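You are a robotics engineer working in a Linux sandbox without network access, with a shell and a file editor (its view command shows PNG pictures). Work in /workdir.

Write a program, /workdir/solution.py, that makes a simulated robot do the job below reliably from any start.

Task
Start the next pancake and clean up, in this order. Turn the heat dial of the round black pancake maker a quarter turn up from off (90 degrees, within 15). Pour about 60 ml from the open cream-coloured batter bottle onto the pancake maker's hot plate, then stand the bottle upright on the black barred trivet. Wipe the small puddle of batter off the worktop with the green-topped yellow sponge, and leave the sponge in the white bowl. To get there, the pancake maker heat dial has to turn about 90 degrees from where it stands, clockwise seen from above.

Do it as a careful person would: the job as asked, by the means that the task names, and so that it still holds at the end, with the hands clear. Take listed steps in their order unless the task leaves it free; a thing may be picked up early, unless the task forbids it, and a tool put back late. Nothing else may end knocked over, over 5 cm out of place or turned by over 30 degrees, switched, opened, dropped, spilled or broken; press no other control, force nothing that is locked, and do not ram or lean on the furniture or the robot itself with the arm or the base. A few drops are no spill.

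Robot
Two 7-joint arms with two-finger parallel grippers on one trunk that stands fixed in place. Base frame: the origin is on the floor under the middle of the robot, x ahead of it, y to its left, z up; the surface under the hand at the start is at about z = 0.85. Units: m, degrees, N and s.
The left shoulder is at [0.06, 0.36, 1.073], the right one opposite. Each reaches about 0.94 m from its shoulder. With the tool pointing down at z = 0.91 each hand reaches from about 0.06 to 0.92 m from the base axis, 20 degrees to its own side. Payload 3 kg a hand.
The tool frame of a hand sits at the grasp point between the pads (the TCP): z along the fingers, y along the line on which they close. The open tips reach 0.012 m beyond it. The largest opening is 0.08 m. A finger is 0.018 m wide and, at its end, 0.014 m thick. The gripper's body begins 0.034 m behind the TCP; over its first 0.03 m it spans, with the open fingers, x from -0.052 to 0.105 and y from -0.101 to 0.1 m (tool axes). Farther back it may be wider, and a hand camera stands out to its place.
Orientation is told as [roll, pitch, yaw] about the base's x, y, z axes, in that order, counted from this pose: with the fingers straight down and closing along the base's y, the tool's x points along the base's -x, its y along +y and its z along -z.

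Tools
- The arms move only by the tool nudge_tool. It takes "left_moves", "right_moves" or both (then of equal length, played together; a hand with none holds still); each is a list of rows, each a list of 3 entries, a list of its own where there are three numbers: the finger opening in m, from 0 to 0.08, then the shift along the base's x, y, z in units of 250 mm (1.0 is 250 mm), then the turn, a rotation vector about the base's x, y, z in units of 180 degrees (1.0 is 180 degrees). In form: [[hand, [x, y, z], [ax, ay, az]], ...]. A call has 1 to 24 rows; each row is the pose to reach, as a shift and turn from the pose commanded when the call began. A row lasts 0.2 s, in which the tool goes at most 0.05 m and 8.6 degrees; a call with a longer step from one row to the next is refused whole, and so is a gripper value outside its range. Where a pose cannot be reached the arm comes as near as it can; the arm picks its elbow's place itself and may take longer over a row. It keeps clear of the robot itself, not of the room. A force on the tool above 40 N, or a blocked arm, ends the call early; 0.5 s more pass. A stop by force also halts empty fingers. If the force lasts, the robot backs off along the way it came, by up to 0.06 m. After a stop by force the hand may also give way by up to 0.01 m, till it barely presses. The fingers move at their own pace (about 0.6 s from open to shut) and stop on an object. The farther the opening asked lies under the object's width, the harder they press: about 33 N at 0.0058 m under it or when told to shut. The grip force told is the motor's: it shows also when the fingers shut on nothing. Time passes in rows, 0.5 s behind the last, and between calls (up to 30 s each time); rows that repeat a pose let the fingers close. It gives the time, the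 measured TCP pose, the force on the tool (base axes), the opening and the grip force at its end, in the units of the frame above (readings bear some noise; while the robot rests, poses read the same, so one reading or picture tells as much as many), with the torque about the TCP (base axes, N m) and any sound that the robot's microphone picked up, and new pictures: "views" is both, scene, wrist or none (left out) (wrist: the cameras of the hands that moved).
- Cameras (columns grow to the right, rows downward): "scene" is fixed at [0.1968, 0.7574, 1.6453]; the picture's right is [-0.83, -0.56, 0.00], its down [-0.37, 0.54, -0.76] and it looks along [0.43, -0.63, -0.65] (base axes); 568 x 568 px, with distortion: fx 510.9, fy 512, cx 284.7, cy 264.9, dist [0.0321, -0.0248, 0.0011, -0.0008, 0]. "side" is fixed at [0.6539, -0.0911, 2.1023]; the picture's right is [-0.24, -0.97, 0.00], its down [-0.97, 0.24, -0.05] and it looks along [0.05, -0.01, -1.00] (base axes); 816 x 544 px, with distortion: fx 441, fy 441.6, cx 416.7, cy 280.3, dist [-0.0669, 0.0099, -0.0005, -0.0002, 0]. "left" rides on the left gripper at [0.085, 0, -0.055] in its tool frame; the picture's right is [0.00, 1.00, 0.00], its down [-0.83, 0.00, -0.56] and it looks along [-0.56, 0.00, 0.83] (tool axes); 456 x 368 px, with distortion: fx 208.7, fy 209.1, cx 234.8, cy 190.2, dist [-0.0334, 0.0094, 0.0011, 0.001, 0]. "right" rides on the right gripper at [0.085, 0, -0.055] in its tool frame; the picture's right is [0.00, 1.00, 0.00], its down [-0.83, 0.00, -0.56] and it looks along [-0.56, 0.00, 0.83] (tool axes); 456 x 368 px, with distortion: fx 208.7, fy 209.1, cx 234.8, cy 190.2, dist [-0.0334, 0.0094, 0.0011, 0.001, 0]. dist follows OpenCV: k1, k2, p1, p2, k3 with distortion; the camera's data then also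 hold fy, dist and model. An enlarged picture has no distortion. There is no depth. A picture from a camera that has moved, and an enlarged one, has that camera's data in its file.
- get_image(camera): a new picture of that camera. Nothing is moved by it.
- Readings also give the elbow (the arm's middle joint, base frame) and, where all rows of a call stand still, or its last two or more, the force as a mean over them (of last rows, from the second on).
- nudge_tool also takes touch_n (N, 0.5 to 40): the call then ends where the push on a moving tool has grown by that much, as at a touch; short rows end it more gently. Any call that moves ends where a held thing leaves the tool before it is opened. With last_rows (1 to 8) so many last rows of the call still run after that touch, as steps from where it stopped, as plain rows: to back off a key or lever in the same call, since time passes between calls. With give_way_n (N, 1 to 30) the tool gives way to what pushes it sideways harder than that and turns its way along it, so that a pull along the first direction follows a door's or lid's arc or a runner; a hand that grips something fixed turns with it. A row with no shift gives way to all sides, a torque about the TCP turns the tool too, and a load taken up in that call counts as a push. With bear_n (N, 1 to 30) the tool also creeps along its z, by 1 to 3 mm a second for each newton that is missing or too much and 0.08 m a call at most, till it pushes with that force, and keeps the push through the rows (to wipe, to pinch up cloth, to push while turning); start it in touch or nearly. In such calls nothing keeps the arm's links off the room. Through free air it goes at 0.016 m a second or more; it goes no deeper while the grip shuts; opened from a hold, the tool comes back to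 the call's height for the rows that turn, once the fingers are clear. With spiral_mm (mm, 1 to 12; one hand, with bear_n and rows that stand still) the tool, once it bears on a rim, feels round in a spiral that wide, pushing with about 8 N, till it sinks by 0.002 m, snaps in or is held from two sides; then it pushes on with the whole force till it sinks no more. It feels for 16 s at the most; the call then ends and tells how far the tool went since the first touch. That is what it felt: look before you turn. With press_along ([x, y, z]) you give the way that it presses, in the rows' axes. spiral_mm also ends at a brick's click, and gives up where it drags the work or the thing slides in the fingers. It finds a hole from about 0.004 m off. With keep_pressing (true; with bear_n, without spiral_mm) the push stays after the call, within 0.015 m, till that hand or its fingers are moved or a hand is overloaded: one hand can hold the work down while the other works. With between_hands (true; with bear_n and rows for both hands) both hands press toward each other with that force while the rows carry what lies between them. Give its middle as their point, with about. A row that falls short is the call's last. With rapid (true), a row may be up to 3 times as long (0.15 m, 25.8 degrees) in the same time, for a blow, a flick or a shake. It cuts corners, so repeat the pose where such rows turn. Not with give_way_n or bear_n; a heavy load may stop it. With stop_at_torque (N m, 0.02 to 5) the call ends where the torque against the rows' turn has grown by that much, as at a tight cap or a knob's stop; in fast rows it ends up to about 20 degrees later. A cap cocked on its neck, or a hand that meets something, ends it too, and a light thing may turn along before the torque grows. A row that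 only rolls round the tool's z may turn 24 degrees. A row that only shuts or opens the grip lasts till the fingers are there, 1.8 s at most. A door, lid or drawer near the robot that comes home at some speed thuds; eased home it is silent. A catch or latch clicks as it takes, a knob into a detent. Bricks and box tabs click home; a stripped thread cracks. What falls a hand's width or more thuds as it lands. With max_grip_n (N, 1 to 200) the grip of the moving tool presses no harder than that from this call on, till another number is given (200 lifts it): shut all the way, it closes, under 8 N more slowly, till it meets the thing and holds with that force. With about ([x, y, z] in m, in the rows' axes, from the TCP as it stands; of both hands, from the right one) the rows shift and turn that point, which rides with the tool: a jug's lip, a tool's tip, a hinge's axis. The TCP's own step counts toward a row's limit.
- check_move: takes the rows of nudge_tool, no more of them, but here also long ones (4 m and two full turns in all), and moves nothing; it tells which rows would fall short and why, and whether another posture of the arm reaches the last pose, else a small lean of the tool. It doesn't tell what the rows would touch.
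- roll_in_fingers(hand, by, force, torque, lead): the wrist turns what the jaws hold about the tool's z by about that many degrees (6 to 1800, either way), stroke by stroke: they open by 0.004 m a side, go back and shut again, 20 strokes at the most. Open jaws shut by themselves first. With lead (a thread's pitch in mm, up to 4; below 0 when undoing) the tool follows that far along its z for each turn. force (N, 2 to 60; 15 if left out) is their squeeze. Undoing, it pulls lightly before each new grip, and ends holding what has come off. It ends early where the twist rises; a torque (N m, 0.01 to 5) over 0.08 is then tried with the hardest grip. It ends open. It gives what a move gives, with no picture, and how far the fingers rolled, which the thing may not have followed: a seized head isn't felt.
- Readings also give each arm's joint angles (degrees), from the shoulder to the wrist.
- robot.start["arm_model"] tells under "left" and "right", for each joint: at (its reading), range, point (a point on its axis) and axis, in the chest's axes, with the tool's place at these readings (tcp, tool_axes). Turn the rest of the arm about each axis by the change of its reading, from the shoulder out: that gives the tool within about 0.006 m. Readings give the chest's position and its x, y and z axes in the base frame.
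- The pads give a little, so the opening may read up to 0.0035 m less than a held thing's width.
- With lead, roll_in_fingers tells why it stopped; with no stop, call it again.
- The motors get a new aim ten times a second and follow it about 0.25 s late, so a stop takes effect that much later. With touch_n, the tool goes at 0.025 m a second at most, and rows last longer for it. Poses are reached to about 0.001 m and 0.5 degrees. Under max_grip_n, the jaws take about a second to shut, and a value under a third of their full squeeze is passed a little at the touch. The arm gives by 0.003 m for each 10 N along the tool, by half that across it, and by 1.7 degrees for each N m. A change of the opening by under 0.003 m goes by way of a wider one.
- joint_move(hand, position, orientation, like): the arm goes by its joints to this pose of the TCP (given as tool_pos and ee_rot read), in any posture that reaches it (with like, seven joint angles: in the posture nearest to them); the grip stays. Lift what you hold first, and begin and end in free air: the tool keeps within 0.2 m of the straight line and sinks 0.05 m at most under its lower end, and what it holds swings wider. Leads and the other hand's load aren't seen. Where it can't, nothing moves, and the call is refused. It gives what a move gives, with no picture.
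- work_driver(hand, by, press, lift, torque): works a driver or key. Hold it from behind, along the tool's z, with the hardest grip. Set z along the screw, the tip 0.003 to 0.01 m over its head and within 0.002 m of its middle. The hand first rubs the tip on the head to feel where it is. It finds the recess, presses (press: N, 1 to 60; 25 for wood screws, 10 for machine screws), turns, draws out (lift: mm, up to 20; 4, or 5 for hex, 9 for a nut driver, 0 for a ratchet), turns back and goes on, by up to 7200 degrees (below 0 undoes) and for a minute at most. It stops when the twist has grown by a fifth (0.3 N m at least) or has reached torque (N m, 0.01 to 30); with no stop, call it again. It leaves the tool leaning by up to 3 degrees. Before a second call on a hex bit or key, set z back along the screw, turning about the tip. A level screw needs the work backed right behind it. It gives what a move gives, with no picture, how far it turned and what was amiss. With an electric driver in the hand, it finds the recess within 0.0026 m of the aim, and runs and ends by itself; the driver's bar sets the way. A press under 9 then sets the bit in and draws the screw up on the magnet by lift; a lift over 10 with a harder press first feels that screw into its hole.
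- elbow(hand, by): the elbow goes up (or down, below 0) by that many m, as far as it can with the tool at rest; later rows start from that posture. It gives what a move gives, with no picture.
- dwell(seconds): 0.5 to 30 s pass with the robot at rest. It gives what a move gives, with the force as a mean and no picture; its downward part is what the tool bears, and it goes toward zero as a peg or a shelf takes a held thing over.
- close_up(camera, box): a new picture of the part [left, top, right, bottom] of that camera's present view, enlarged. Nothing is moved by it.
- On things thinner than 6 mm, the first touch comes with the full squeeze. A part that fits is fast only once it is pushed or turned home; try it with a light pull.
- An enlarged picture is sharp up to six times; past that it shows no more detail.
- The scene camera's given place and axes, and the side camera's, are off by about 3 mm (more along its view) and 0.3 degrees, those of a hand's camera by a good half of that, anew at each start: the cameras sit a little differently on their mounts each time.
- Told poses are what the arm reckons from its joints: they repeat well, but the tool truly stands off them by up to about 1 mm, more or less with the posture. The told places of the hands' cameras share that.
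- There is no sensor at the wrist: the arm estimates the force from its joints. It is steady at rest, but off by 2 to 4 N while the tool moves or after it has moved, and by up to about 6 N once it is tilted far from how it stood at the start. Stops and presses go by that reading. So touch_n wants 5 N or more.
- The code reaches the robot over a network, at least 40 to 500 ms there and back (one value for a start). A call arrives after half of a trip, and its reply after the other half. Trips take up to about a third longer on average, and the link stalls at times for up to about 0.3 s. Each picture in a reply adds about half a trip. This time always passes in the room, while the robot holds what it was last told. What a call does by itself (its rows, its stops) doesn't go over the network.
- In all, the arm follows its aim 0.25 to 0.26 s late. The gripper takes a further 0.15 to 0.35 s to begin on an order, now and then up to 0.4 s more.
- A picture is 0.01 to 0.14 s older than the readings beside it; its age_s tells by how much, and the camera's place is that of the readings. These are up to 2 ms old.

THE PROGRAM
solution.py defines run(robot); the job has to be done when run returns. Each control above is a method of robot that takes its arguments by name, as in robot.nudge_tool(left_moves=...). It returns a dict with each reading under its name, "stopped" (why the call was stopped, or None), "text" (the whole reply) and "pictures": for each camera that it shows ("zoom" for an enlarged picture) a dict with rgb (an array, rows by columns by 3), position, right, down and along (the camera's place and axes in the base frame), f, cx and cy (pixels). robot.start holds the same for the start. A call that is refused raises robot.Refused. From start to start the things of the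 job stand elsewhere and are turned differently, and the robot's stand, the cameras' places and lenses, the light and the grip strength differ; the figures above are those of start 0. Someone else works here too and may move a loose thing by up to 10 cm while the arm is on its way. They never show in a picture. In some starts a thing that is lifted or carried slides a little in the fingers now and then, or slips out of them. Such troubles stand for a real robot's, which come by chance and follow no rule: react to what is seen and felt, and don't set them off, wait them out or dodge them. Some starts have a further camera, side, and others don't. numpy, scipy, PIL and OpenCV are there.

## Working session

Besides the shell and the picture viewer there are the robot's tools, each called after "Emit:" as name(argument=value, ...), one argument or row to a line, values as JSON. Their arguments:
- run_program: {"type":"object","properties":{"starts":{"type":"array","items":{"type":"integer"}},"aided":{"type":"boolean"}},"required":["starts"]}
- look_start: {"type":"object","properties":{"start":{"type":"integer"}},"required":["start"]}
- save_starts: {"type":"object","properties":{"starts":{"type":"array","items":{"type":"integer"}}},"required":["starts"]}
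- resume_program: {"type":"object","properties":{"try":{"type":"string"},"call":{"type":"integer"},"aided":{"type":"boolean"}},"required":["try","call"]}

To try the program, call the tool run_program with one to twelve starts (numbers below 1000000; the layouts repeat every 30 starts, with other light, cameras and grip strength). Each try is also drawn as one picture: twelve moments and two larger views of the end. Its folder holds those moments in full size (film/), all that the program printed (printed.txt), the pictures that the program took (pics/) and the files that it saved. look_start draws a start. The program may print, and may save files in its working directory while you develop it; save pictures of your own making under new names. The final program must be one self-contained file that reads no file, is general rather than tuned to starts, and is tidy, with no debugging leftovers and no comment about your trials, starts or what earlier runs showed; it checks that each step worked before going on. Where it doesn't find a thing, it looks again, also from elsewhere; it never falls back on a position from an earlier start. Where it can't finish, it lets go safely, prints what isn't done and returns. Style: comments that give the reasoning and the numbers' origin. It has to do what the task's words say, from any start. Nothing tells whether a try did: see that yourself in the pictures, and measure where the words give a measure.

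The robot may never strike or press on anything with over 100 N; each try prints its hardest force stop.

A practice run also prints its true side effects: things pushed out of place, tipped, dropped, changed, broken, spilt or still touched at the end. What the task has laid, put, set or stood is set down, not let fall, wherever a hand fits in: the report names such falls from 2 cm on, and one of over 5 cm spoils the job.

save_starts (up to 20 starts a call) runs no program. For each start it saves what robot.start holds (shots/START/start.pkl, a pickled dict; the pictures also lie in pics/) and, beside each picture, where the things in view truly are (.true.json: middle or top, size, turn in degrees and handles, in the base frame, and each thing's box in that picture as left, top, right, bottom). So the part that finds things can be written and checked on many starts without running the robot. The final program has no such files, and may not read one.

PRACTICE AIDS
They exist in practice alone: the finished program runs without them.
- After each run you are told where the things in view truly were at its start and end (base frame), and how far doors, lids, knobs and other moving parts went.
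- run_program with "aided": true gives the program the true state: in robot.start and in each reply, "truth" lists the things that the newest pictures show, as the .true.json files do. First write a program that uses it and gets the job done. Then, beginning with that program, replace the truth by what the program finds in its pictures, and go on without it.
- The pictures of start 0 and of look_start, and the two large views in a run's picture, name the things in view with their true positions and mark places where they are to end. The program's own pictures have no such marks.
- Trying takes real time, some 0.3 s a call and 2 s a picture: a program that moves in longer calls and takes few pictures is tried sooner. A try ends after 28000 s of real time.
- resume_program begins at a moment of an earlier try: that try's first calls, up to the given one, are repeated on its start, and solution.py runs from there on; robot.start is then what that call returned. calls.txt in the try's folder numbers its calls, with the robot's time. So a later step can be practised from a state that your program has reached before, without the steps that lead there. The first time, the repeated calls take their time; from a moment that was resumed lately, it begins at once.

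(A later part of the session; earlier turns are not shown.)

View /tmp/mont_032.png

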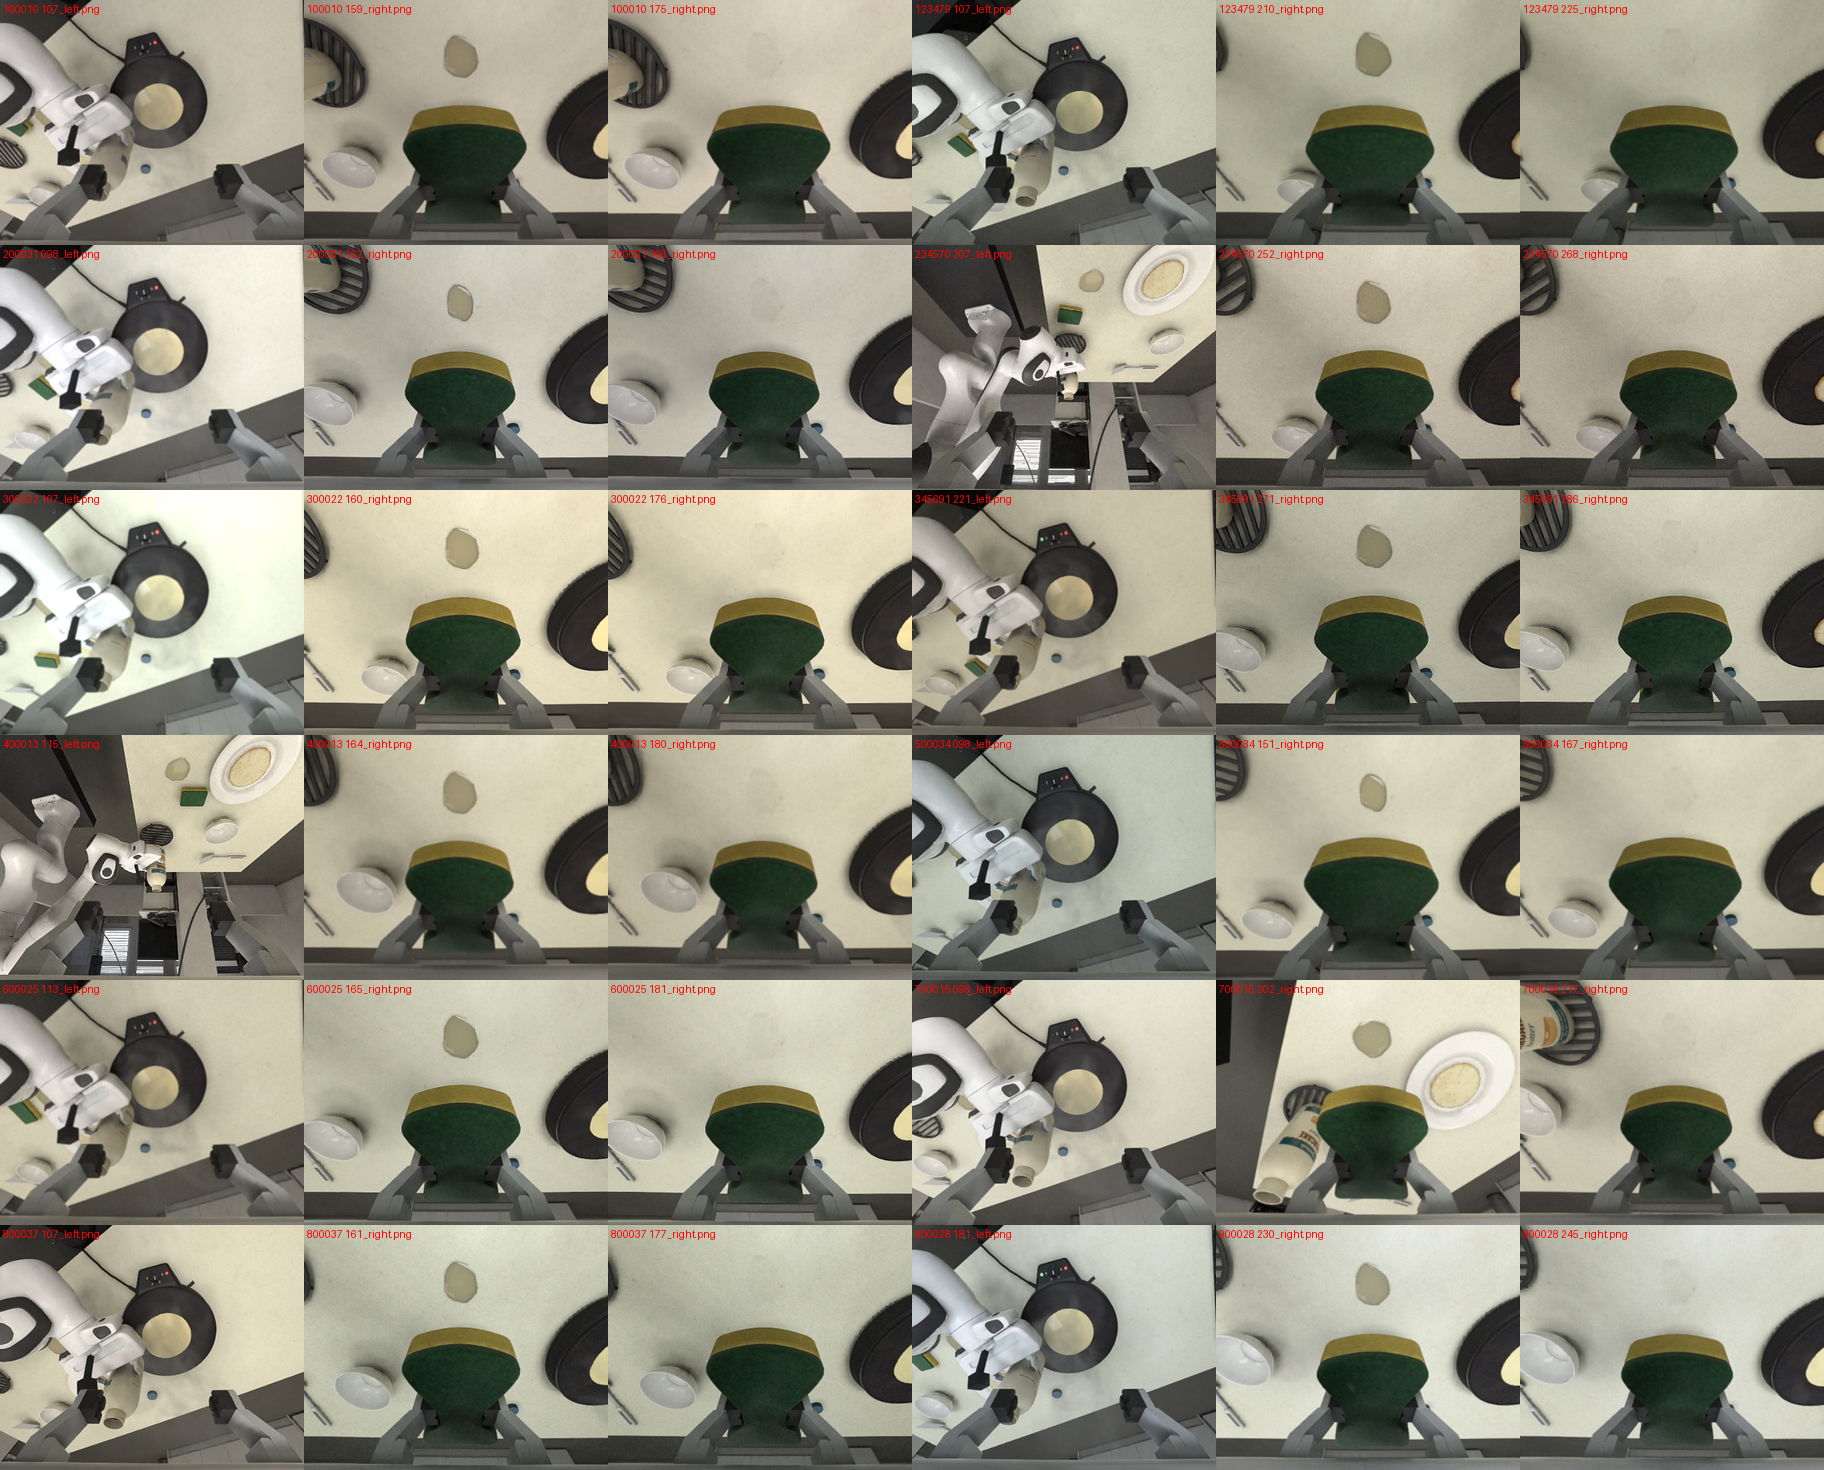

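Emit:
run_program(
  starts=[410102,420033,430114,440105,450036,460117,470108,480039,490120,510041,520122,530113],
)

```text
start 410102: the program ran to its end; ended at 258 s after 159 calls; force stops 0; side effects: none; picture: runs/033_start410102/film.png
truly, at the start (base frame, m): pancake maker heat dial middle [0.606, 0.291, 0.894], turned to 0.0 degrees (shut 0.0, open 180.0); batter bottle middle [0.505, -0.081, 0.956], turned 140.0 degrees; pancake maker middle [0.759, 0.245, 0.883], turned 163.0 degrees; trivet middle [0.556, -0.421, 0.859], turned 86.0 degrees; sponge middle [0.69, -0.25, 0.866]; cereal bowl middle [0.806, -0.496, 0.884], turned -64.0 degrees
truly, at the end (base frame, m): pancake maker heat dial middle [0.606, 0.291, 0.894], turned to 89.1 degrees (shut 0.0, open 180.0); batter bottle middle [0.556, -0.419, 0.974], turned 140.0 degrees; pancake maker middle [0.759, 0.245, 0.883], turned 163.0 degrees; trivet middle [0.556, -0.421, 0.859], turned 86.0 degrees; sponge middle [0.806, -0.496, 0.891]; cereal bowl middle [0.806, -0.496, 0.884], turned -64.0 degrees
truly, parts that move: pancake maker heat dial turns from 0 (shut) to 180 (open) degrees: 0 at the start, 0 to 89.1 on the way, 89.1 at the end
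The heat dial stands at 88 degrees.
About 59 ml of batter are on the hot plate.
The bottle stands on the trivet.
The puddle is wiped up.
The sponge lies in the bowl.
The job is done.

start 420033: the program ran to its end; ended at 320 s after 220 calls; force stops 0; side effects: none; picture: runs/033_start420033/film.png
truly, at the start (base frame, m): pancake maker heat dial middle [0.556, 0.391, 0.894], turned to 0.0 degrees (shut 0.0, open 180.0); batter bottle middle [0.448, 0.054, 0.956], turned 75.0 degrees; pancake maker middle [0.709, 0.345, 0.883], turned 163.0 degrees; trivet middle [0.504, -0.346, 0.859], turned -128.0 degrees; sponge middle [0.64, -0.15, 0.866]; cereal bowl middle [0.905, -0.316, 0.884], turned 140.0 degrees
truly, at the end (base frame, m): pancake maker heat dial middle [0.556, 0.391, 0.894], turned to 89.2 degrees (shut 0.0, open 180.0); batter bottle middle [0.505, -0.348, 0.974], turned 52.0 degrees; pancake maker middle [0.709, 0.344, 0.883], turned 163.0 degrees; trivet middle [0.504, -0.346, 0.859], turned -128.0 degrees; sponge middle [0.909, -0.312, 0.892]; cereal bowl middle [0.905, -0.316, 0.884], turned 140.0 degrees; pancake middle [0.806, -0.05, 0.86]; dinner plate middle [0.805, -0.05, 0.861], turned 180.0 degrees
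truly, parts that move: pancake maker heat dial turns from 0 (shut) to 180 (open) degrees: 0 at the start, 0 to 89.2 on the way, 89.2 at the end; second tool unit drawer slides from 0 (shut) to 475 (open) mm: 0 at the start, 0 to 0 on the way, 0 at the end
The heat dial stands at 89 degrees.
About 58 ml of batter are on the hot plate.
Setback: the bottle has slid toward the finger tips.
The bottle stands on the trivet.
The puddle is wiped up.
The sponge lies in the bowl.
The job is done.

start 430114: the program ran to its end; ended at 235 s after 154 calls; force stops 0; side effects: none; picture: runs/033_start430114/film.png
truly, at the start (base frame, m): pancake maker heat dial middle [0.556, 0.342, 0.894], turned to 0.0 degrees (shut 0.0, open 180.0); batter bottle middle [0.486, -0.002, 0.956], turned 2.0 degrees; pancake maker middle [0.709, 0.295, 0.883], turned 163.0 degrees; trivet middle [0.5, -0.361, 0.859], turned 82.0 degrees; sponge middle [0.64, -0.2, 0.866]; cereal bowl middle [0.882, -0.414, 0.884], turned -82.0 degrees
truly, at the end (base frame, m): pancake maker heat dial middle [0.556, 0.342, 0.894], turned to 89.6 degrees (shut 0.0, open 180.0); batter bottle middle [0.499, -0.36, 0.974], turned -42.0 degrees; pancake maker middle [0.709, 0.295, 0.883], turned 163.0 degrees; trivet middle [0.5, -0.361, 0.859], turned 82.0 degrees; sponge middle [0.886, -0.414, 0.891]; cereal bowl middle [0.882, -0.414, 0.884], turned -82.0 degrees; pancake middle [0.806, -0.1, 0.86]; dinner plate middle [0.805, -0.1, 0.861], turned -180.0 degrees; grey turner middle [0.945, -0.65, 0.879], turned 180.0 degrees
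truly, parts that move: pancake maker heat dial turns from 0 (shut) to 180 (open) degrees: 0 at the start, 0 to 89.6 on the way, 89.6 at the end; top tool unit drawer slides from 0 (shut) to 475 (open) mm: 0 at the start, 0 to 0 on the way, 0 at the end
The heat dial stands at 89 degrees.
About 65 ml of batter are on the hot plate.
The bottle stands on the trivet.
The puddle is wiped up.
The sponge lies in the bowl.
The job is done.

start 440105: the program ran to its end; ended at 236 s after 158 calls; force stops 0; side effects: none; picture: runs/033_start440105/film.png
truly, at the start (base frame, m): pancake maker heat dial middle [0.556, 0.342, 0.894], turned to 0.0 degrees (shut 0.0, open 180.0); batter bottle middle [0.477, -0.008, 0.956], turned 9.0 degrees; pancake maker middle [0.709, 0.295, 0.883], turned 163.0 degrees; trivet middle [0.486, -0.385, 0.859], turned -27.0 degrees; sponge middle [0.64, -0.2, 0.866]; cereal bowl middle [0.898, -0.426, 0.884], turned 149.0 degrees
truly, at the end (base frame, m): pancake maker heat dial middle [0.556, 0.342, 0.894], turned to 89.3 degrees (shut 0.0, open 180.0); batter bottle middle [0.491, -0.384, 0.974], turned -20.0 degrees; pancake maker middle [0.709, 0.295, 0.883], turned 163.0 degrees; trivet middle [0.486, -0.385, 0.859], turned -27.0 degrees; sponge middle [0.906, -0.431, 0.892]; cereal bowl middle [0.898, -0.426, 0.884], turned 149.0 degrees; grey turner middle [0.945, -0.65, 0.879], turned 180.0 degrees; pancake middle [0.806, -0.1, 0.86]; dinner plate middle [0.805, -0.1, 0.861], turned -180.0 degrees
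truly, parts that move: pancake maker heat dial turns from 0 (shut) to 180 (open) degrees: 0 at the start, 0 to 89.3 on the way, 89.3 at the end; second tool unit drawer slides from 0 (shut) to 475 (open) mm: 0 at the start, 0 to 0 on the way, 0 at the end
The heat dial stands at 88 degrees.
About 64 ml of batter are on the hot plate.
The bottle stands on the trivet.
The puddle is wiped up.
The sponge lies in the bowl.
The job is done.

start 450036: the program ran to its end; ended at 241 s after 165 calls; force stops 0; side effects: none; picture: runs/033_start450036/film.png
truly, at the start (base frame, m): pancake maker heat dial middle [0.606, 0.291, 0.894], turned to 0.0 degrees (shut 0.0, open 180.0); batter bottle middle [0.484, -0.143, 0.956], turned -179.0 degrees; pancake maker middle [0.759, 0.245, 0.883], turned 163.0 degrees; trivet middle [0.539, -0.502, 0.859], turned 180.0 degrees; sponge middle [0.568, -0.301, 0.866]; cereal bowl middle [0.772, -0.465, 0.884], turned 101.0 degrees
truly, at the end (base frame, m): pancake maker heat dial middle [0.606, 0.291, 0.894], turned to 89.2 degrees (shut 0.0, open 180.0); batter bottle middle [0.54, -0.503, 0.974], turned -169.0 degrees; pancake maker middle [0.759, 0.244, 0.883], turned 163.0 degrees; trivet middle [0.539, -0.502, 0.859], turned 180.0 degrees; sponge middle [0.773, -0.468, 0.891]; cereal bowl middle [0.772, -0.465, 0.884], turned 101.0 degrees
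truly, parts that move: pancake maker heat dial turns from 0 (shut) to 180 (open) degrees: 0 at the start, 0 to 89.2 on the way, 89.2 at the end
The heat dial stands at 88 degrees.
About 57 ml of batter are on the hot plate.
The bottle stands on the trivet.
The puddle is wiped up.
The sponge lies in the bowl.
The job is done.

start 460117: the program ran to its end; ended at 607 s after 392 calls; force stops 0; side effects: batter tipped; spilled 78 ml or g; sponge was laid on the spill, not wiped over it; something was spilt; picture: runs/033_start460117/film.png
truly, at the start (base frame, m): pancake maker heat dial middle [0.556, 0.341, 0.894], turned to 0.0 degrees (shut 0.0, open 180.0); batter bottle middle [0.441, 0.002, 0.956], turned -36.0 degrees; pancake maker middle [0.709, 0.295, 0.883], turned 163.0 degrees; trivet middle [0.513, -0.412, 0.859], turned -131.0 degrees; sponge middle [0.497, -0.219, 0.866]; cereal bowl middle [0.896, -0.342, 0.884], turned 100.0 degrees
truly, at the end (base frame, m): pancake maker heat dial middle [0.559, 0.345, 0.894], turned to 90.0 degrees (shut 0.0, open 180.0); batter bottle middle [0.749, 0.05, 0.891], turned 111.0 degrees; pancake maker middle [0.713, 0.303, 0.883], turned 165.0 degrees; trivet middle [0.513, -0.412, 0.859], turned -131.0 degrees; sponge middle [0.497, -0.219, 0.866]; cereal bowl middle [0.896, -0.342, 0.884], turned 100.0 degrees
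truly, parts that move: pancake maker heat dial turns from 0 (shut) to 180 (open) degrees: 0 at the start, 0 to 90 on the way, 90 at the end
The heat dial stands at 90 degrees.
Setback: the right arm did not get through: stopped in row 14 (right hand): the held thing left the tool; the commanded pose is now the measured one.
Setback: the bottle is not to be seen.
Setback: the bottle is not to be seen.
Setback: the bottle is not to be seen.
Setback: the bottle is not to be seen.
Setback: the bottle is not to be seen.
Setback: the bottle is not to be seen.
Setback: the bottle is not to be seen.
Setback: the bottle is not to be seen.
Setback: the bottle is not to be seen.
Not done: pouring the batter, standing the bottle on the trivet, wiping up the puddle, leaving the sponge in the bowl.

start 470108: the program ran to its end; ended at 250 s after 152 calls; force stops 0; side effects: none; picture: runs/033_start470108/film.png
truly, at the start (base frame, m): pancake maker heat dial middle [0.606, 0.291, 0.894], turned to 0.0 degrees (shut 0.0, open 180.0); batter bottle middle [0.482, -0.083, 0.956], turned -86.0 degrees; pancake maker middle [0.759, 0.245, 0.883], turned 163.0 degrees; trivet middle [0.56, -0.35, 0.859], turned 180.0 degrees; sponge middle [0.69, -0.25, 0.866]; cereal bowl middle [0.83, -0.503, 0.884], turned 167.0 degrees
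truly, at the end (base frame, m): pancake maker heat dial middle [0.606, 0.291, 0.894], turned to 91.9 degrees (shut 0.0, open 180.0); batter bottle middle [0.561, -0.345, 0.974], turned -67.0 degrees; pancake maker middle [0.759, 0.245, 0.883], turned 163.0 degrees; trivet middle [0.56, -0.35, 0.859], turned 180.0 degrees; sponge middle [0.84, -0.502, 0.893]; cereal bowl middle [0.83, -0.503, 0.884], turned 167.0 degrees; grey turner middle [0.995, -0.7, 0.879], turned 180.0 degrees
truly, parts that move: pancake maker heat dial turns from 0 (shut) to 180 (open) degrees: 0 at the start, 0 to 91.9 on the way, 91.9 at the end
The heat dial stands at 94 degrees.
About 54 ml of batter are on the hot plate.
The bottle stands on the trivet.
The puddle is wiped up.
The sponge lies in the bowl.
The job is done.

start 480039: the program ran to its end; ended at 322 s after 218 calls; force stops 0; side effects: none; picture: runs/033_start480039/film.png
truly, at the start (base frame, m): pancake maker heat dial middle [0.556, 0.342, 0.894], turned to 0.0 degrees (shut 0.0, open 180.0); batter bottle middle [0.472, 0.009, 0.956], turned 134.0 degrees; pancake maker middle [0.709, 0.295, 0.883], turned 163.0 degrees; trivet middle [0.507, -0.45, 0.859], turned 105.0 degrees; sponge middle [0.504, -0.238, 0.866]; cereal bowl middle [0.908, -0.429, 0.884], turned 82.0 degrees; pancake middle [0.806, -0.1, 0.86]; dinner plate middle [0.805, -0.1, 0.861], turned 180.0 degrees
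truly, at the end (base frame, m): pancake maker heat dial middle [0.556, 0.342, 0.894], turned to 90.1 degrees (shut 0.0, open 180.0); batter bottle middle [0.509, -0.45, 0.974], turned 130.0 degrees; pancake maker middle [0.709, 0.295, 0.883], turned 163.0 degrees; trivet middle [0.507, -0.45, 0.859], turned 105.0 degrees; sponge middle [0.917, -0.429, 0.893]; cereal bowl middle [0.908, -0.429, 0.884], turned 82.0 degrees; grey turner middle [0.945, -0.65, 0.879], turned 180.0 degrees; pancake middle [0.806, -0.1, 0.86]; dinner plate middle [0.805, -0.1, 0.861], turned 180.0 degrees
truly, parts that move: pancake maker heat dial turns from 0 (shut) to 180 (open) degrees: 0 at the start, 0 to 90.1 on the way, 90.1 at the end
The heat dial stands at 90 degrees.
Setback: the bottle has slid toward the finger tips.
About 60 ml of batter are on the hot plate.
The bottle stands on the trivet.
The puddle is wiped up.
The sponge lies in the bowl.
The job is done.

start 490120: the program ran to its end; ended at 285 s after 153 calls; force stops 0; side effects: none; picture: runs/033_start490120/film.png
truly, at the start (base frame, m): pancake maker heat dial middle [0.506, 0.391, 0.894], turned to 0.0 degrees (shut 0.0, open 180.0); batter bottle middle [0.392, -0.016, 0.956], turned -119.0 degrees; pancake maker middle [0.659, 0.345, 0.883], turned 163.0 degrees; trivet middle [0.453, -0.403, 0.859], turned 110.0 degrees; sponge middle [0.59, -0.15, 0.866]; cereal bowl middle [0.826, -0.338, 0.884], turned 11.0 degrees; pancake middle [0.756, -0.05, 0.86]; dinner plate middle [0.755, -0.05, 0.861], turned 180.0 degrees
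truly, at the end (base frame, m): pancake maker heat dial middle [0.506, 0.391, 0.894], turned to 90.0 degrees (shut 0.0, open 180.0); batter bottle middle [0.454, -0.403, 0.974], turned -155.0 degrees; pancake maker middle [0.659, 0.345, 0.883], turned 163.0 degrees; trivet middle [0.453, -0.403, 0.859], turned 110.0 degrees; sponge middle [0.826, -0.339, 0.89]; cereal bowl middle [0.826, -0.338, 0.884], turned 11.0 degrees; pancake middle [0.756, -0.05, 0.86]; dinner plate middle [0.755, -0.05, 0.861], turned 180.0 degrees; grey turner middle [0.895, -0.6, 0.879], turned 180.0 degrees
truly, parts that move: pancake maker heat dial turns from 0 (shut) to 180 (open) degrees: 0 at the start, 0 to 90 on the way, 90 at the end; second tool unit drawer slides from 0 (shut) to 475 (open) mm: 0 at the start, 0 to 0 on the way, 0 at the end
The heat dial stands at 90 degrees.
About 56 ml of batter are on the hot plate.
The bottle stands on the trivet.
The puddle is wiped up.
The sponge lies in the bowl.
The job is done.

start 510041: the program ran to its end; ended at 251 s after 169 calls; force stops 0; side effects: none; picture: runs/033_start510041/film.png
truly, at the start (base frame, m): pancake maker heat dial middle [0.606, 0.342, 0.894], turned to 0.0 degrees (shut 0.0, open 180.0); batter bottle middle [0.522, -0.029, 0.956], turned 9.0 degrees; pancake maker middle [0.759, 0.295, 0.883], turned 163.0 degrees; trivet middle [0.585, -0.484, 0.859], turned -94.0 degrees; sponge middle [0.603, -0.259, 0.866]; cereal bowl middle [0.93, -0.419, 0.884], turned -151.0 degrees
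truly, at the end (base frame, m): pancake maker heat dial middle [0.606, 0.342, 0.894], turned to 89.7 degrees (shut 0.0, open 180.0); batter bottle middle [0.585, -0.483, 0.974], turned -4.0 degrees; pancake maker middle [0.759, 0.295, 0.883], turned 163.0 degrees; trivet middle [0.585, -0.484, 0.859], turned -94.0 degrees; sponge middle [0.937, -0.425, 0.893]; cereal bowl middle [0.93, -0.419, 0.884], turned -151.0 degrees; pancake middle [0.856, -0.1, 0.86]; dinner plate middle [0.855, -0.1, 0.861], turned 180.0 degrees; grey turner middle [0.995, -0.65, 0.879], turned 180.0 degrees
truly, parts that move: pancake maker heat dial turns from 0 (shut) to 180 (open) degrees: 0 at the start, 0 to 89.7 on the way, 89.7 at the end
The heat dial stands at 90 degrees.
About 56 ml of batter are on the hot plate.
The bottle stands on the trivet.
The puddle is wiped up.
The sponge lies in the bowl.
The job is done.

start 520122: the program ran to its end; ended at 324 s after 196 calls; force stops 0; side effects: none; picture: runs/033_start520122/film.png
truly, at the start (base frame, m): pancake maker heat dial middle [0.506, 0.342, 0.894], turned to 0.0 degrees (shut 0.0, open 180.0); batter bottle middle [0.413, -0.08, 0.956], turned -180.0 degrees; pancake maker middle [0.659, 0.295, 0.883], turned 163.0 degrees; trivet middle [0.447, -0.365, 0.859], turned 82.0 degrees; sponge middle [0.642, -0.369, 0.866]; cereal bowl middle [0.894, -0.413, 0.884], turned 78.0 degrees
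truly, at the end (base frame, m): pancake maker heat dial middle [0.506, 0.342, 0.894], turned to 89.8 degrees (shut 0.0, open 180.0); batter bottle middle [0.446, -0.367, 0.974], turned -134.0 degrees; pancake maker middle [0.659, 0.295, 0.883], turned 163.0 degrees; trivet middle [0.447, -0.365, 0.859], turned 82.0 degrees; sponge middle [0.902, -0.42, 0.894]; cereal bowl middle [0.894, -0.413, 0.884], turned 78.0 degrees; grey turner middle [0.895, -0.65, 0.879], turned 180.0 degrees; pancake middle [0.756, -0.1, 0.86]; dinner plate middle [0.755, -0.1, 0.861], turned 180.0 degrees
truly, parts that move: pancake maker heat dial turns from 0 (shut) to 180 (open) degrees: 0 at the start, 0 to 89.8 on the way, 89.8 at the end
The heat dial stands at 90 degrees.
About 53 ml of batter are on the hot plate.
Setback: the bottle has slid toward the finger tips.
The bottle stands on the trivet.
The puddle is wiped up.
The sponge lies in the bowl.
The job is done.

start 530113: the program ran to its end; ended at 244 s after 160 calls; force stops 0; side effects: none; picture: runs/033_start530113/film.png
truly, at the start (base frame, m): pancake maker heat dial middle [0.456, 0.441, 0.894], turned to 0.0 degrees (shut 0.0, open 180.0); batter bottle middle [0.353, -0.119, 0.956], turned 39.0 degrees; pancake maker middle [0.609, 0.395, 0.883], turned 163.0 degrees; trivet middle [0.418, -0.335, 0.859], turned -32.0 degrees; sponge middle [0.54, -0.1, 0.866]; cereal bowl middle [0.765, -0.251, 0.884], turned -34.0 degrees; pancake middle [0.706, 0.0, 0.86]; dinner plate middle [0.705, 0.0, 0.861], turned 180.0 degrees
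truly, at the end (base frame, m): pancake maker heat dial middle [0.456, 0.441, 0.894], turned to 90.0 degrees (shut 0.0, open 180.0); batter bottle middle [0.418, -0.336, 0.974], turned 43.0 degrees; pancake maker middle [0.609, 0.395, 0.883], turned 163.0 degrees; trivet middle [0.418, -0.335, 0.859], turned -32.0 degrees; sponge middle [0.767, -0.253, 0.89]; cereal bowl middle [0.765, -0.251, 0.884], turned -34.0 degrees; pancake middle [0.706, 0.0, 0.86]; dinner plate middle [0.705, 0.0, 0.861], turned 180.0 degrees; grey turner middle [0.845, -0.55, 0.879], turned 180.0 degrees
truly, parts that move: pancake maker heat dial turns from 0 (shut) to 180 (open) degrees: 0 at the start, 0 to 90 on the way, 90 at the end; top tool unit drawer slides from 0 (shut) to 475 (open) mm: 0 at the start, 0 to 0 on the way, 0 at the end; second tool unit drawer slides from 0 (shut) to 475 (open) mm: 0 at the start, 0 to 0 on the way, 0 at the end
The heat dial stands at 90 degrees.
About 55 ml of batter are on the hot plate.
The bottle stands on the trivet.
The puddle is wiped up.
The sponge lies in the bowl.
The job is done.
```

View /workdir/runs/033_start460117/film.png

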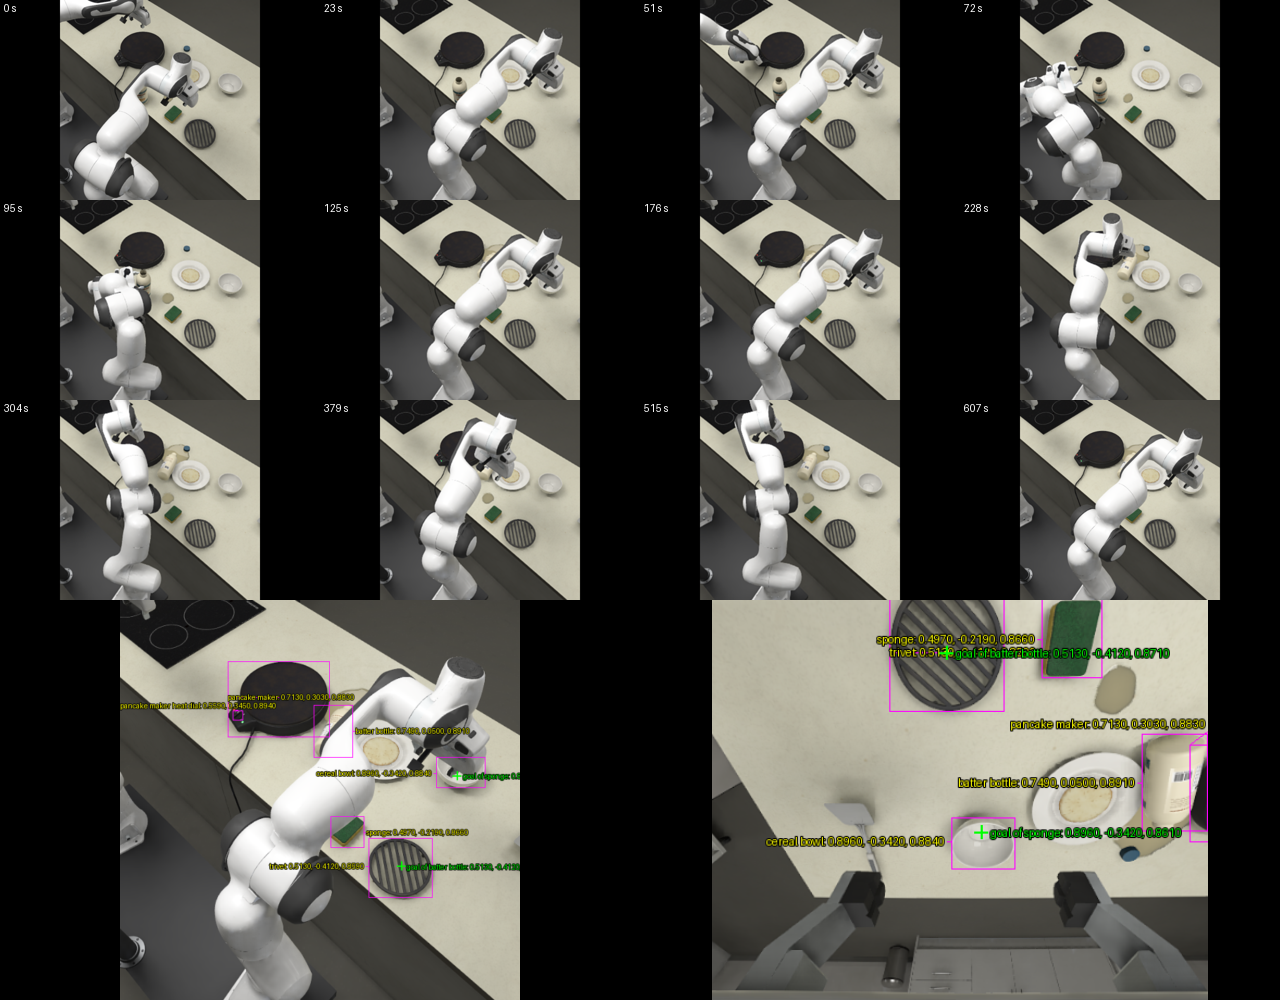

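```bash
cd /workdir/runs/033_start460117 && ls film && ls pics | grep png | head -30 | tr '\n' ' ' && sed -n 40,75p calls.txt | tr '\n' ';'; cat /tmp/sl.py; cat /workdir/dev/trace.py; ls /workdir /workdir/dev; cat /workdir/NOTES* 2>/dev/null | head -80
```

```text
00_0s.png
01_23s.png
02_51s.png
03_72s.png
04_95s.png
05_125s.png
06_176s.png
07_228s.png
08_304s.png
09_379s.png
10_515s.png
11_607s.png
000_left.png 000_right.png 000_scene.png 000_side.png 008_right.png 012_right.png 019_left.png 023_left.png 024_zoom.png 028_left.png 029_zoom.png 047_left.png 048_zoom.png 056_right.png 062_right.png 064_right.png 066_right.png 069_right.png 085_right.png 089_left.png 114_right.png 117_right.png 121_right.png 124_right.png 128_right.png 131_right.png 135_right.png 153_right.png 156_right.png 159_right.png 40 56.4 s check_move;41 59.4 s nudge_tool;42 61.0 s joint_move;43 61.7 s check_move;44 65.0 s nudge_tool;45 65.1 s get_image;46 66.8 s check_move;47 72.1 s nudge_tool;48 73.1 s nudge_tool;49 73.1 s get_image;50 74.8 s nudge_tool;51 74.9 s get_image;52 76.6 s nudge_tool;53 76.7 s get_image;54 77.9 s nudge_tool;55 77.9 s get_image;56 79.2 s nudge_tool;57 81.1 s nudge_tool;58 82.5 s nudge_tool;59 83.2 s nudge_tool;60 84.6 s nudge_tool;61 85.3 s nudge_tool;62 86.1 s nudge_tool;63 87.4 s nudge_tool;64 89.2 s nudge_tool;65 90.3 s nudge_tool;66 91.2 s nudge_tool;67 92.3 s nudge_tool;68 94.1 s nudge_tool;69 94.1 s get_image;70 95.2 s check_move;71 98.1 s nudge_tool;72 98.2 s get_image;73 99.2 s check_move;74 103.4 s nudge_tool;75 104.8 s nudge_tool;import re,sys,glob
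for f in sorted(glob.glob(f'/workdir/runs/{sys.argv[1]}_*/trace.txt')):
    L=open(f).read().splitlines(); out=[]; last=None
    for l in L:
        if m:=re.match(r' +t([\d.]+) (\w) \[(.*?)\] F\[(.*?)\] o[\d.]+/([\d.]+)',l):
            o=float(m[5])
            if 0.06<o<0.0798 and o!=.072 and (last is None or abs(o-last)>.00025): out.append(f"t{m[1]}{m[2]} z{float(m[3].split()[2]):.2f} {o*1000:.1f}")
            elif o>=.0798 and last and .06<last<.0798: out.append(f"t{m[1]} open |")
            last=o
        elif l.startswith('>> Set') or l.startswith('>> About'): out.append(l[3:12].upper())
        elif l.startswith('>> The bottle'): break
    print(f.split('/')[3],' '.join(out))


import sys as _sys, pickle as _pickle, builtins as _b
np.set_printoptions(precision=4, suppress=True, linewidth=200)
def _wrap():
    st = {'f': None, 'n': 0}
    def log(*a):
        if st['f'] is None: st['f'] = open('trace.txt', 'w')
        _b.print(*a, file=st['f'], flush=True)
    class Quit(Exception): pass
    def pr(*a):
        _b.print(*a); log('>>', *a)
        if a[0].startswith('Setback') and 'slid' not in a[0] and 'slipped' not in a[0]:
            st[a[0]] = st.get(a[0], 0) + 1
            if st[a[0]] > 2: raise Quit
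    def run_(robot, _r=run):
        try: _r(robot)
        except Quit: pass
    globals()['run'] = run_
    globals()['print'] = pr
    tr, lo, vw, re_ = Kitchen.travel, Kitchen.locate, Kitchen.view, Arm.reaches
    def travel(s, arm, *a, **k):
        nm = _sys._getframe(1).f_code.co_name
        try: r = tr(s, arm, *a, **k)
        except Setback as e:
            log(f"  travel {nm}/{arm.side[0]} FAILED {e} q{np.degrees(arm.joints).round()}"); raise
        log(f"  travel {nm}/{arm.side[0]} {[float(x) if x is not None else x for x in getattr(s, 'dbg', ())]} q{np.degrees(arm.joints).round()} {arm.pose.place}")
        return r
    def reaches(s, route):
        r = re_(s, route)
        if not r: log("  NOT REACHED", s.side, s.robot.check_move(**s.rows(s.steps(route, 0.16, 29)[:24]))["text"][:400].replace('\n', ' '))
        return r
    def locate(s, name, view, area, proof):
        del LOG[:]
        r = lo(s, name, view, area, proof)
        if r is not None or proof < .5: log(f"    locate {name} {proof} {r} {np.round(np.hstack(LOG),3) if LOG else ''}")
        return r
    def view(s, camera, picture, hide=NOTHING):
        st['n'] += 1
        _pickle.dump(dict(p={k: v for k, v in picture.items() if k != 'rgb'}, png=cv2.imencode('.png', picture['rgb'])[1], balls=np.vstack([s.left.body(), s.right.body(), hide]), cast=s.casts.get(camera), places=dict(s.places), pose=tuple(s.right.pose), opening=s.right.opening, held=s.held), open(f"v{st['n']:03d}.pkl", 'wb'))
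        f = _sys._getframe(2); log(f"   view {st['n']} {camera} {f.f_code.co_name} {f.f_back.f_code.co_name}")
        return vw(s, camera, picture, hide)
    def read(s, reply, _r=Arm.read):
        _r(s, reply)
        if 'pictures' in reply and reply.get('t', 0) > 0:
            extra = [l for l in reply['text'].splitlines() if any(w in l for w in ('heard', 'leant', 'reach', 'left the'))]
            log(f"      t{reply['t']:.1f} {s.side[0]} {s.pose.place} F{s.force.round(1)} o{s.opening:.4f}/{reply['right_opening']:.4f} {reply['stopped'] or ''} {extra or ''}")
    Kitchen.travel, Kitchen.locate, Kitchen.view, Arm.read, Arm.reaches = travel, locate, view, read, reaches
    pk = peak
    def peak_(*a):
        r = pk(*a); LOG.append(r[1]); return r
    globals()['peak'] = peak_
    for nm in ('read_dial', 'find_panel', 'fit_bottle', 'bottle_sag'):
        def mk(f, nm):
            def g(*a):
                n = len(LOG); r = f(*a)
                if nm != 'fit_bottle' or a[2] > 0.01: log(f"    {nm} {r} {np.round(np.hstack(LOG[n:] + [[]]),3)}")
                return r
            return g
        globals()[nm] = mk(globals()[nm], nm)
    fb = find_batter
    def g(*a):
        r = fb(*a); log(f"    batter {len(r)*0.04:.1f} cm2 {r.mean(0) if len(r) else ''}"); return r
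    globals()['find_batter'] = g
LOG = []
_wrap()
/workdir:
build.sh
dev
pics
runs
shots
solution.py
src
start0
view

/workdir/dev:
a1.py
a10.py
a11.py
a12.py
a13.py
a14.py
a15.py
a2.py
a3.py
a4.py
a5.py
a6.py
a7.py
a8.py
a9.py
common.py
e1.py
e10.py
e11.py
e12.py
e13.py
e2.py
e3.py
e4.py
e5.py
e6.py
e7.py
e8.py
e9.py
ed.py
f1.py
f2.py
g1.py
g2.py
h.py
k1.py
k2.py
k3.py
k4.py
k5.py
k6.py
kin.py
lev.py
lib0.py
list.py
m1.py
mk3.sh
mock.py
mont.py
reg.py
s1.py
trace.py
v.py
x1.py
x2.py
x3.py
x4.py
x5.py
```

```bash
cd /workdir && ls runs | cut -d_ -f1 | uniq -c | tr '\n' ' '; for r in 022 023 024 025 026 028 031; do python3 /tmp/sl.py $r | cut -c1-330; done
```

```text
      1 003       1 004       2 005       2 006       1 007       1 008       4 009       1 010       8 011       3 012      12 013       8 014       4 015      10 016       8 017       6 018       6 019       8 020       8 021       8 022       1 023       1 024       1 025      12 026      12 028      10 029       8 030      12 031      12 032      12 033 022_start33 ABOUT 63 
022_start34 ABOUT 74  SETBACK: 
022_start35 SETBACK:  ABOUT 57  SETBACK:  SETBACK: 
022_start37 SETBACK:  ABOUT 69  SETBACK: 
022_start38 SETBACK:  SETBACK: 
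022_start39 ABOUT 63 
022_start40 ABOUT 76 
022_start44 ABOUT 66 
026_start45 ABOUT 66 
026_start46 ABOUT 52 
026_start47 ABOUT 59 
026_start48 ABOUT 54 
026_start49 ABOUT 54 
026_start50 ABOUT 56 
026_start51 ABOUT 55 
026_start52 ABOUT 52 
026_start53 SETBACK:  ABOUT 56 
026_start54 ABOUT 65 
026_start55 SETBACK:  SETBACK:  ABOUT 59 
026_start56 ABOUT 55 
028_start54 t80.9r z0.94 79.6 ABOUT 59  t126.5r z0.96 79.2 t127.5 open |
028_start55 t83.7r z0.94 75.9 t85.5 open | t90.4r z0.95 79.0 t93.6r z1.04 76.6 SETBACK:  t101.4r z0.95 75.7 t102.6 open | ABOUT 62  t192.3 open |
028_start57 t81.5r z0.95 78.9 t82.5 open | t87.3r z0.95 79.4 t99.6r z1.04 78.5 SETBACK:  t108.0r z0.96 76.8 t111.7 open | t154.1r z0.95 75.7 t155.2 open | t160.8r z0.95 77.7 t161.8 open | t166.9r z0.94 79.4 ABOUT 59  t214.8 open |
028_start58 t83.3r z0.94 79.4 t84.5 open | t86.3r z1.04 79.0 ABOUT 65  t130.3r z0.98 77.5 t132.8 open |
028_start59 t110.3r z0.95 74.5 t112.1 open | t118.8r z0.94 79.4 ABOUT 65  t177.6 open |
028_start61 t83.5r z0.95 78.1 t84.5 open | t89.2r z0.95 79.0 t90.8 open | t95.7r z0.95 79.4 ABOUT 63  t135.1r z1.04 73.5 t136.0r z1.04 73.2 t142.5 open |
028_start62 t81.3r z0.95 79.6 ABOUT 69  t131.2 open |
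028_start63 t101.9r z0.95 79.6 t105.9r z1.04 78.1 SETBACK:  t116.2 open | t170.8r z0.94 79.6 t185.3r z1.04 77.0 SETBACK:  t198.1 open | t255.2r z0.95 76.7 t256.5 open | t262.2r z0.95 77.2 t264.0 open | t269.7r z0.94 79.6 ABOUT 57  t323.5 open |
028_start64 t98.6r z0.94 79.6 t113.5r z1.04 77.6 SETBACK:  t117.9r z1.04 75.7 t125.9 open | t181.8r z0.95 79.6 ABOUT 61  t227.4r z1.04 78.0 t232.6r z0.98 76.4 t236.4 open |
028_start65 t86.2r z0.95 75.5 t87.7 open | t92.8r z0.95 77.6 t93.9 open | t99.0r z0.95 79.5 ABOUT 57  t147.3 open |
028_start66 t80.8r z0.94 79.5 t100.5r z1.04 79.2 ABOUT 70  t132.8 open |
028_start67 t86.5r z0.95 78.4 t87.5 open | t93.0r z0.95 76.8 t94.0 open | t99.1r z0.95 79.4 ABOUT 56  t147.2 open |
031_start68 t83.8r z0.95 76.4 t85.5 open | t91.0r z0.94 79.0 t92.9r z0.95 78.5 ABOUT 64  t139.9 open | t145.4r z0.94 64.0 t148.3 open |
031_start69 t90.4r z0.95 79.6 ABOUT 58  t140.8 open | t146.8r z0.94 64.0 t149.9 open |
031_start70 t91.6r z0.95 77.5 t93.6 open | t100.0r z0.95 79.4 ABOUT 61  t134.4l z1.25 78.2 t141.4r z1.05 74.1 t150.6 open | t156.7r z0.96 64.0 t159.7 open |
031_start71 t106.3r z0.95 79.2 ABOUT 57  t166.7 open | t173.6r z0.94 63.9 t177.0 open |
031_start72 t87.2r z0.94 64.1 t89.2 open | t95.4r z0.94 78.5 t97.8 open | t103.6r z0.95 79.6 ABOUT 57  t152.7 open | t158.3r z0.94 64.1 t161.1 open |
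031_start73 t90.1r z0.94 79.4 t92.2 open | t94.3r z1.05 79.4 ABOUT 58  t131.4r z1.05 77.8 t140.0 open | t146.2r z0.95 64.0 t149.3 open |
031_start74 t84.4r z0.95 79.3 ABOUT 66  t131.7r z0.96 79.0 t133.2 open | t138.6r z0.94 64.0 t141.3 open |
031_start75 t94.6r z0.95 77.0 t97.0 open | t103.2r z0.95 79.6 ABOUT 54  t151.7 open | t157.4r z0.97 64.1 t160.1 open |
031_start76 t95.4r z0.95 79.4 t117.2r z1.04 77.1 ABOUT 53  SETBACK:  t133.5r z1.04 74.1 t141.0 open | t147.2r z0.93 64.0 t150.3 open | t205.4r z0.95 79.4 t223.2 open | t229.4r z0.94 64.0 t233.4 open |
031_start77 t109.8r z0.95 79.5 t133.6r z1.04 79.2 ABOUT 56  t168.4 open | t175.1r z0.94 64.1 t178.5 open |
031_start78 t109.4r z0.94 63.2 t112.2 open | t119.8r z0.94 79.5 t145.5r z1.05 79.2 ABOUT 73  t175.5 open | t182.1r z0.94 64.1 t185.3 open |
031_start79 t92.0r z0.94 79.4 t107.5r z1.04 76.1 SETBACK:  t112.8r z1.05 75.4 t120.0 open | t126.2r z0.93 64.0 t129.5 open | t172.8r z0.95 79.7 ABOUT 56  t225.7 open | t231.9r z0.94 64.0 t235.0 open |
```

```bash
cd /workdir/dev && for f in e*.py x*.py; do echo "== $f $(wc -l < $f) $(date -r $f +%d/%H:%M)"; grep -n -i -m3 'neck' $f | cut -c1-200; done; cat ../build.sh; cat ed.py
```

```text
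== e1.py 25 23/14:29
== e10.py 104 23/16:34
== e11.py 31 23/17:26
== e12.py 37 23/19:13
== e13.py 40 23/19:24
== e2.py 25 23/14:33
13:    b=np.array(T['batter bottle']['centre']);neck=np.r_[b[:2],0.85+0.204]
17:    L.go(neck+UP*0.1,R,0.08)
18:    r=L.go(neck,step=0.01,views='both');keep(r,'b0')
== e3.py 21 23/14:42
== e4.py 39 23/14:45
== e5.py 24 23/14:59
== e6.py 14 23/15:25
== e7.py 32 23/15:31
== e8.py 53 23/15:51
== e9.py 37 23/16:16
== ed.py 5 23/20:44
== x1.py 26 23/21:22
== x2.py 31 23/22:20
== x3.py 43 23/22:49
== x4.py 43 23/23:54
== x5.py 39 24/00:14
#!/bin/sh
cd /workdir
{ cat src/p0_head.py; echo; echo; cat src/p1_arm.py; echo; echo; cat src/p2_see.py; echo; echo; cat src/p3_job.py; for f in "$@"; do cat "$f"; done; } > solution.py
python3 -c "import ast;ast.parse(open('/workdir/solution.py').read())"
def sub(path, old, new):
    s=open(path).read(); assert s.count(old)==1,(path,old[:60],s.count(old)); open(path,'w').write(s.replace(old,new))
def between(path, a, b, new):
    s=open(path).read(); i=s.index(a); j=s.index(b,i) if b else len(s); open(path,'w').write(s[:i]+new+s[j:])
P0,P1,P2,P3=('/workdir/src/'+f+'.py' for f in ('p0_head','p1_arm','p2_see','p3_job'))
```

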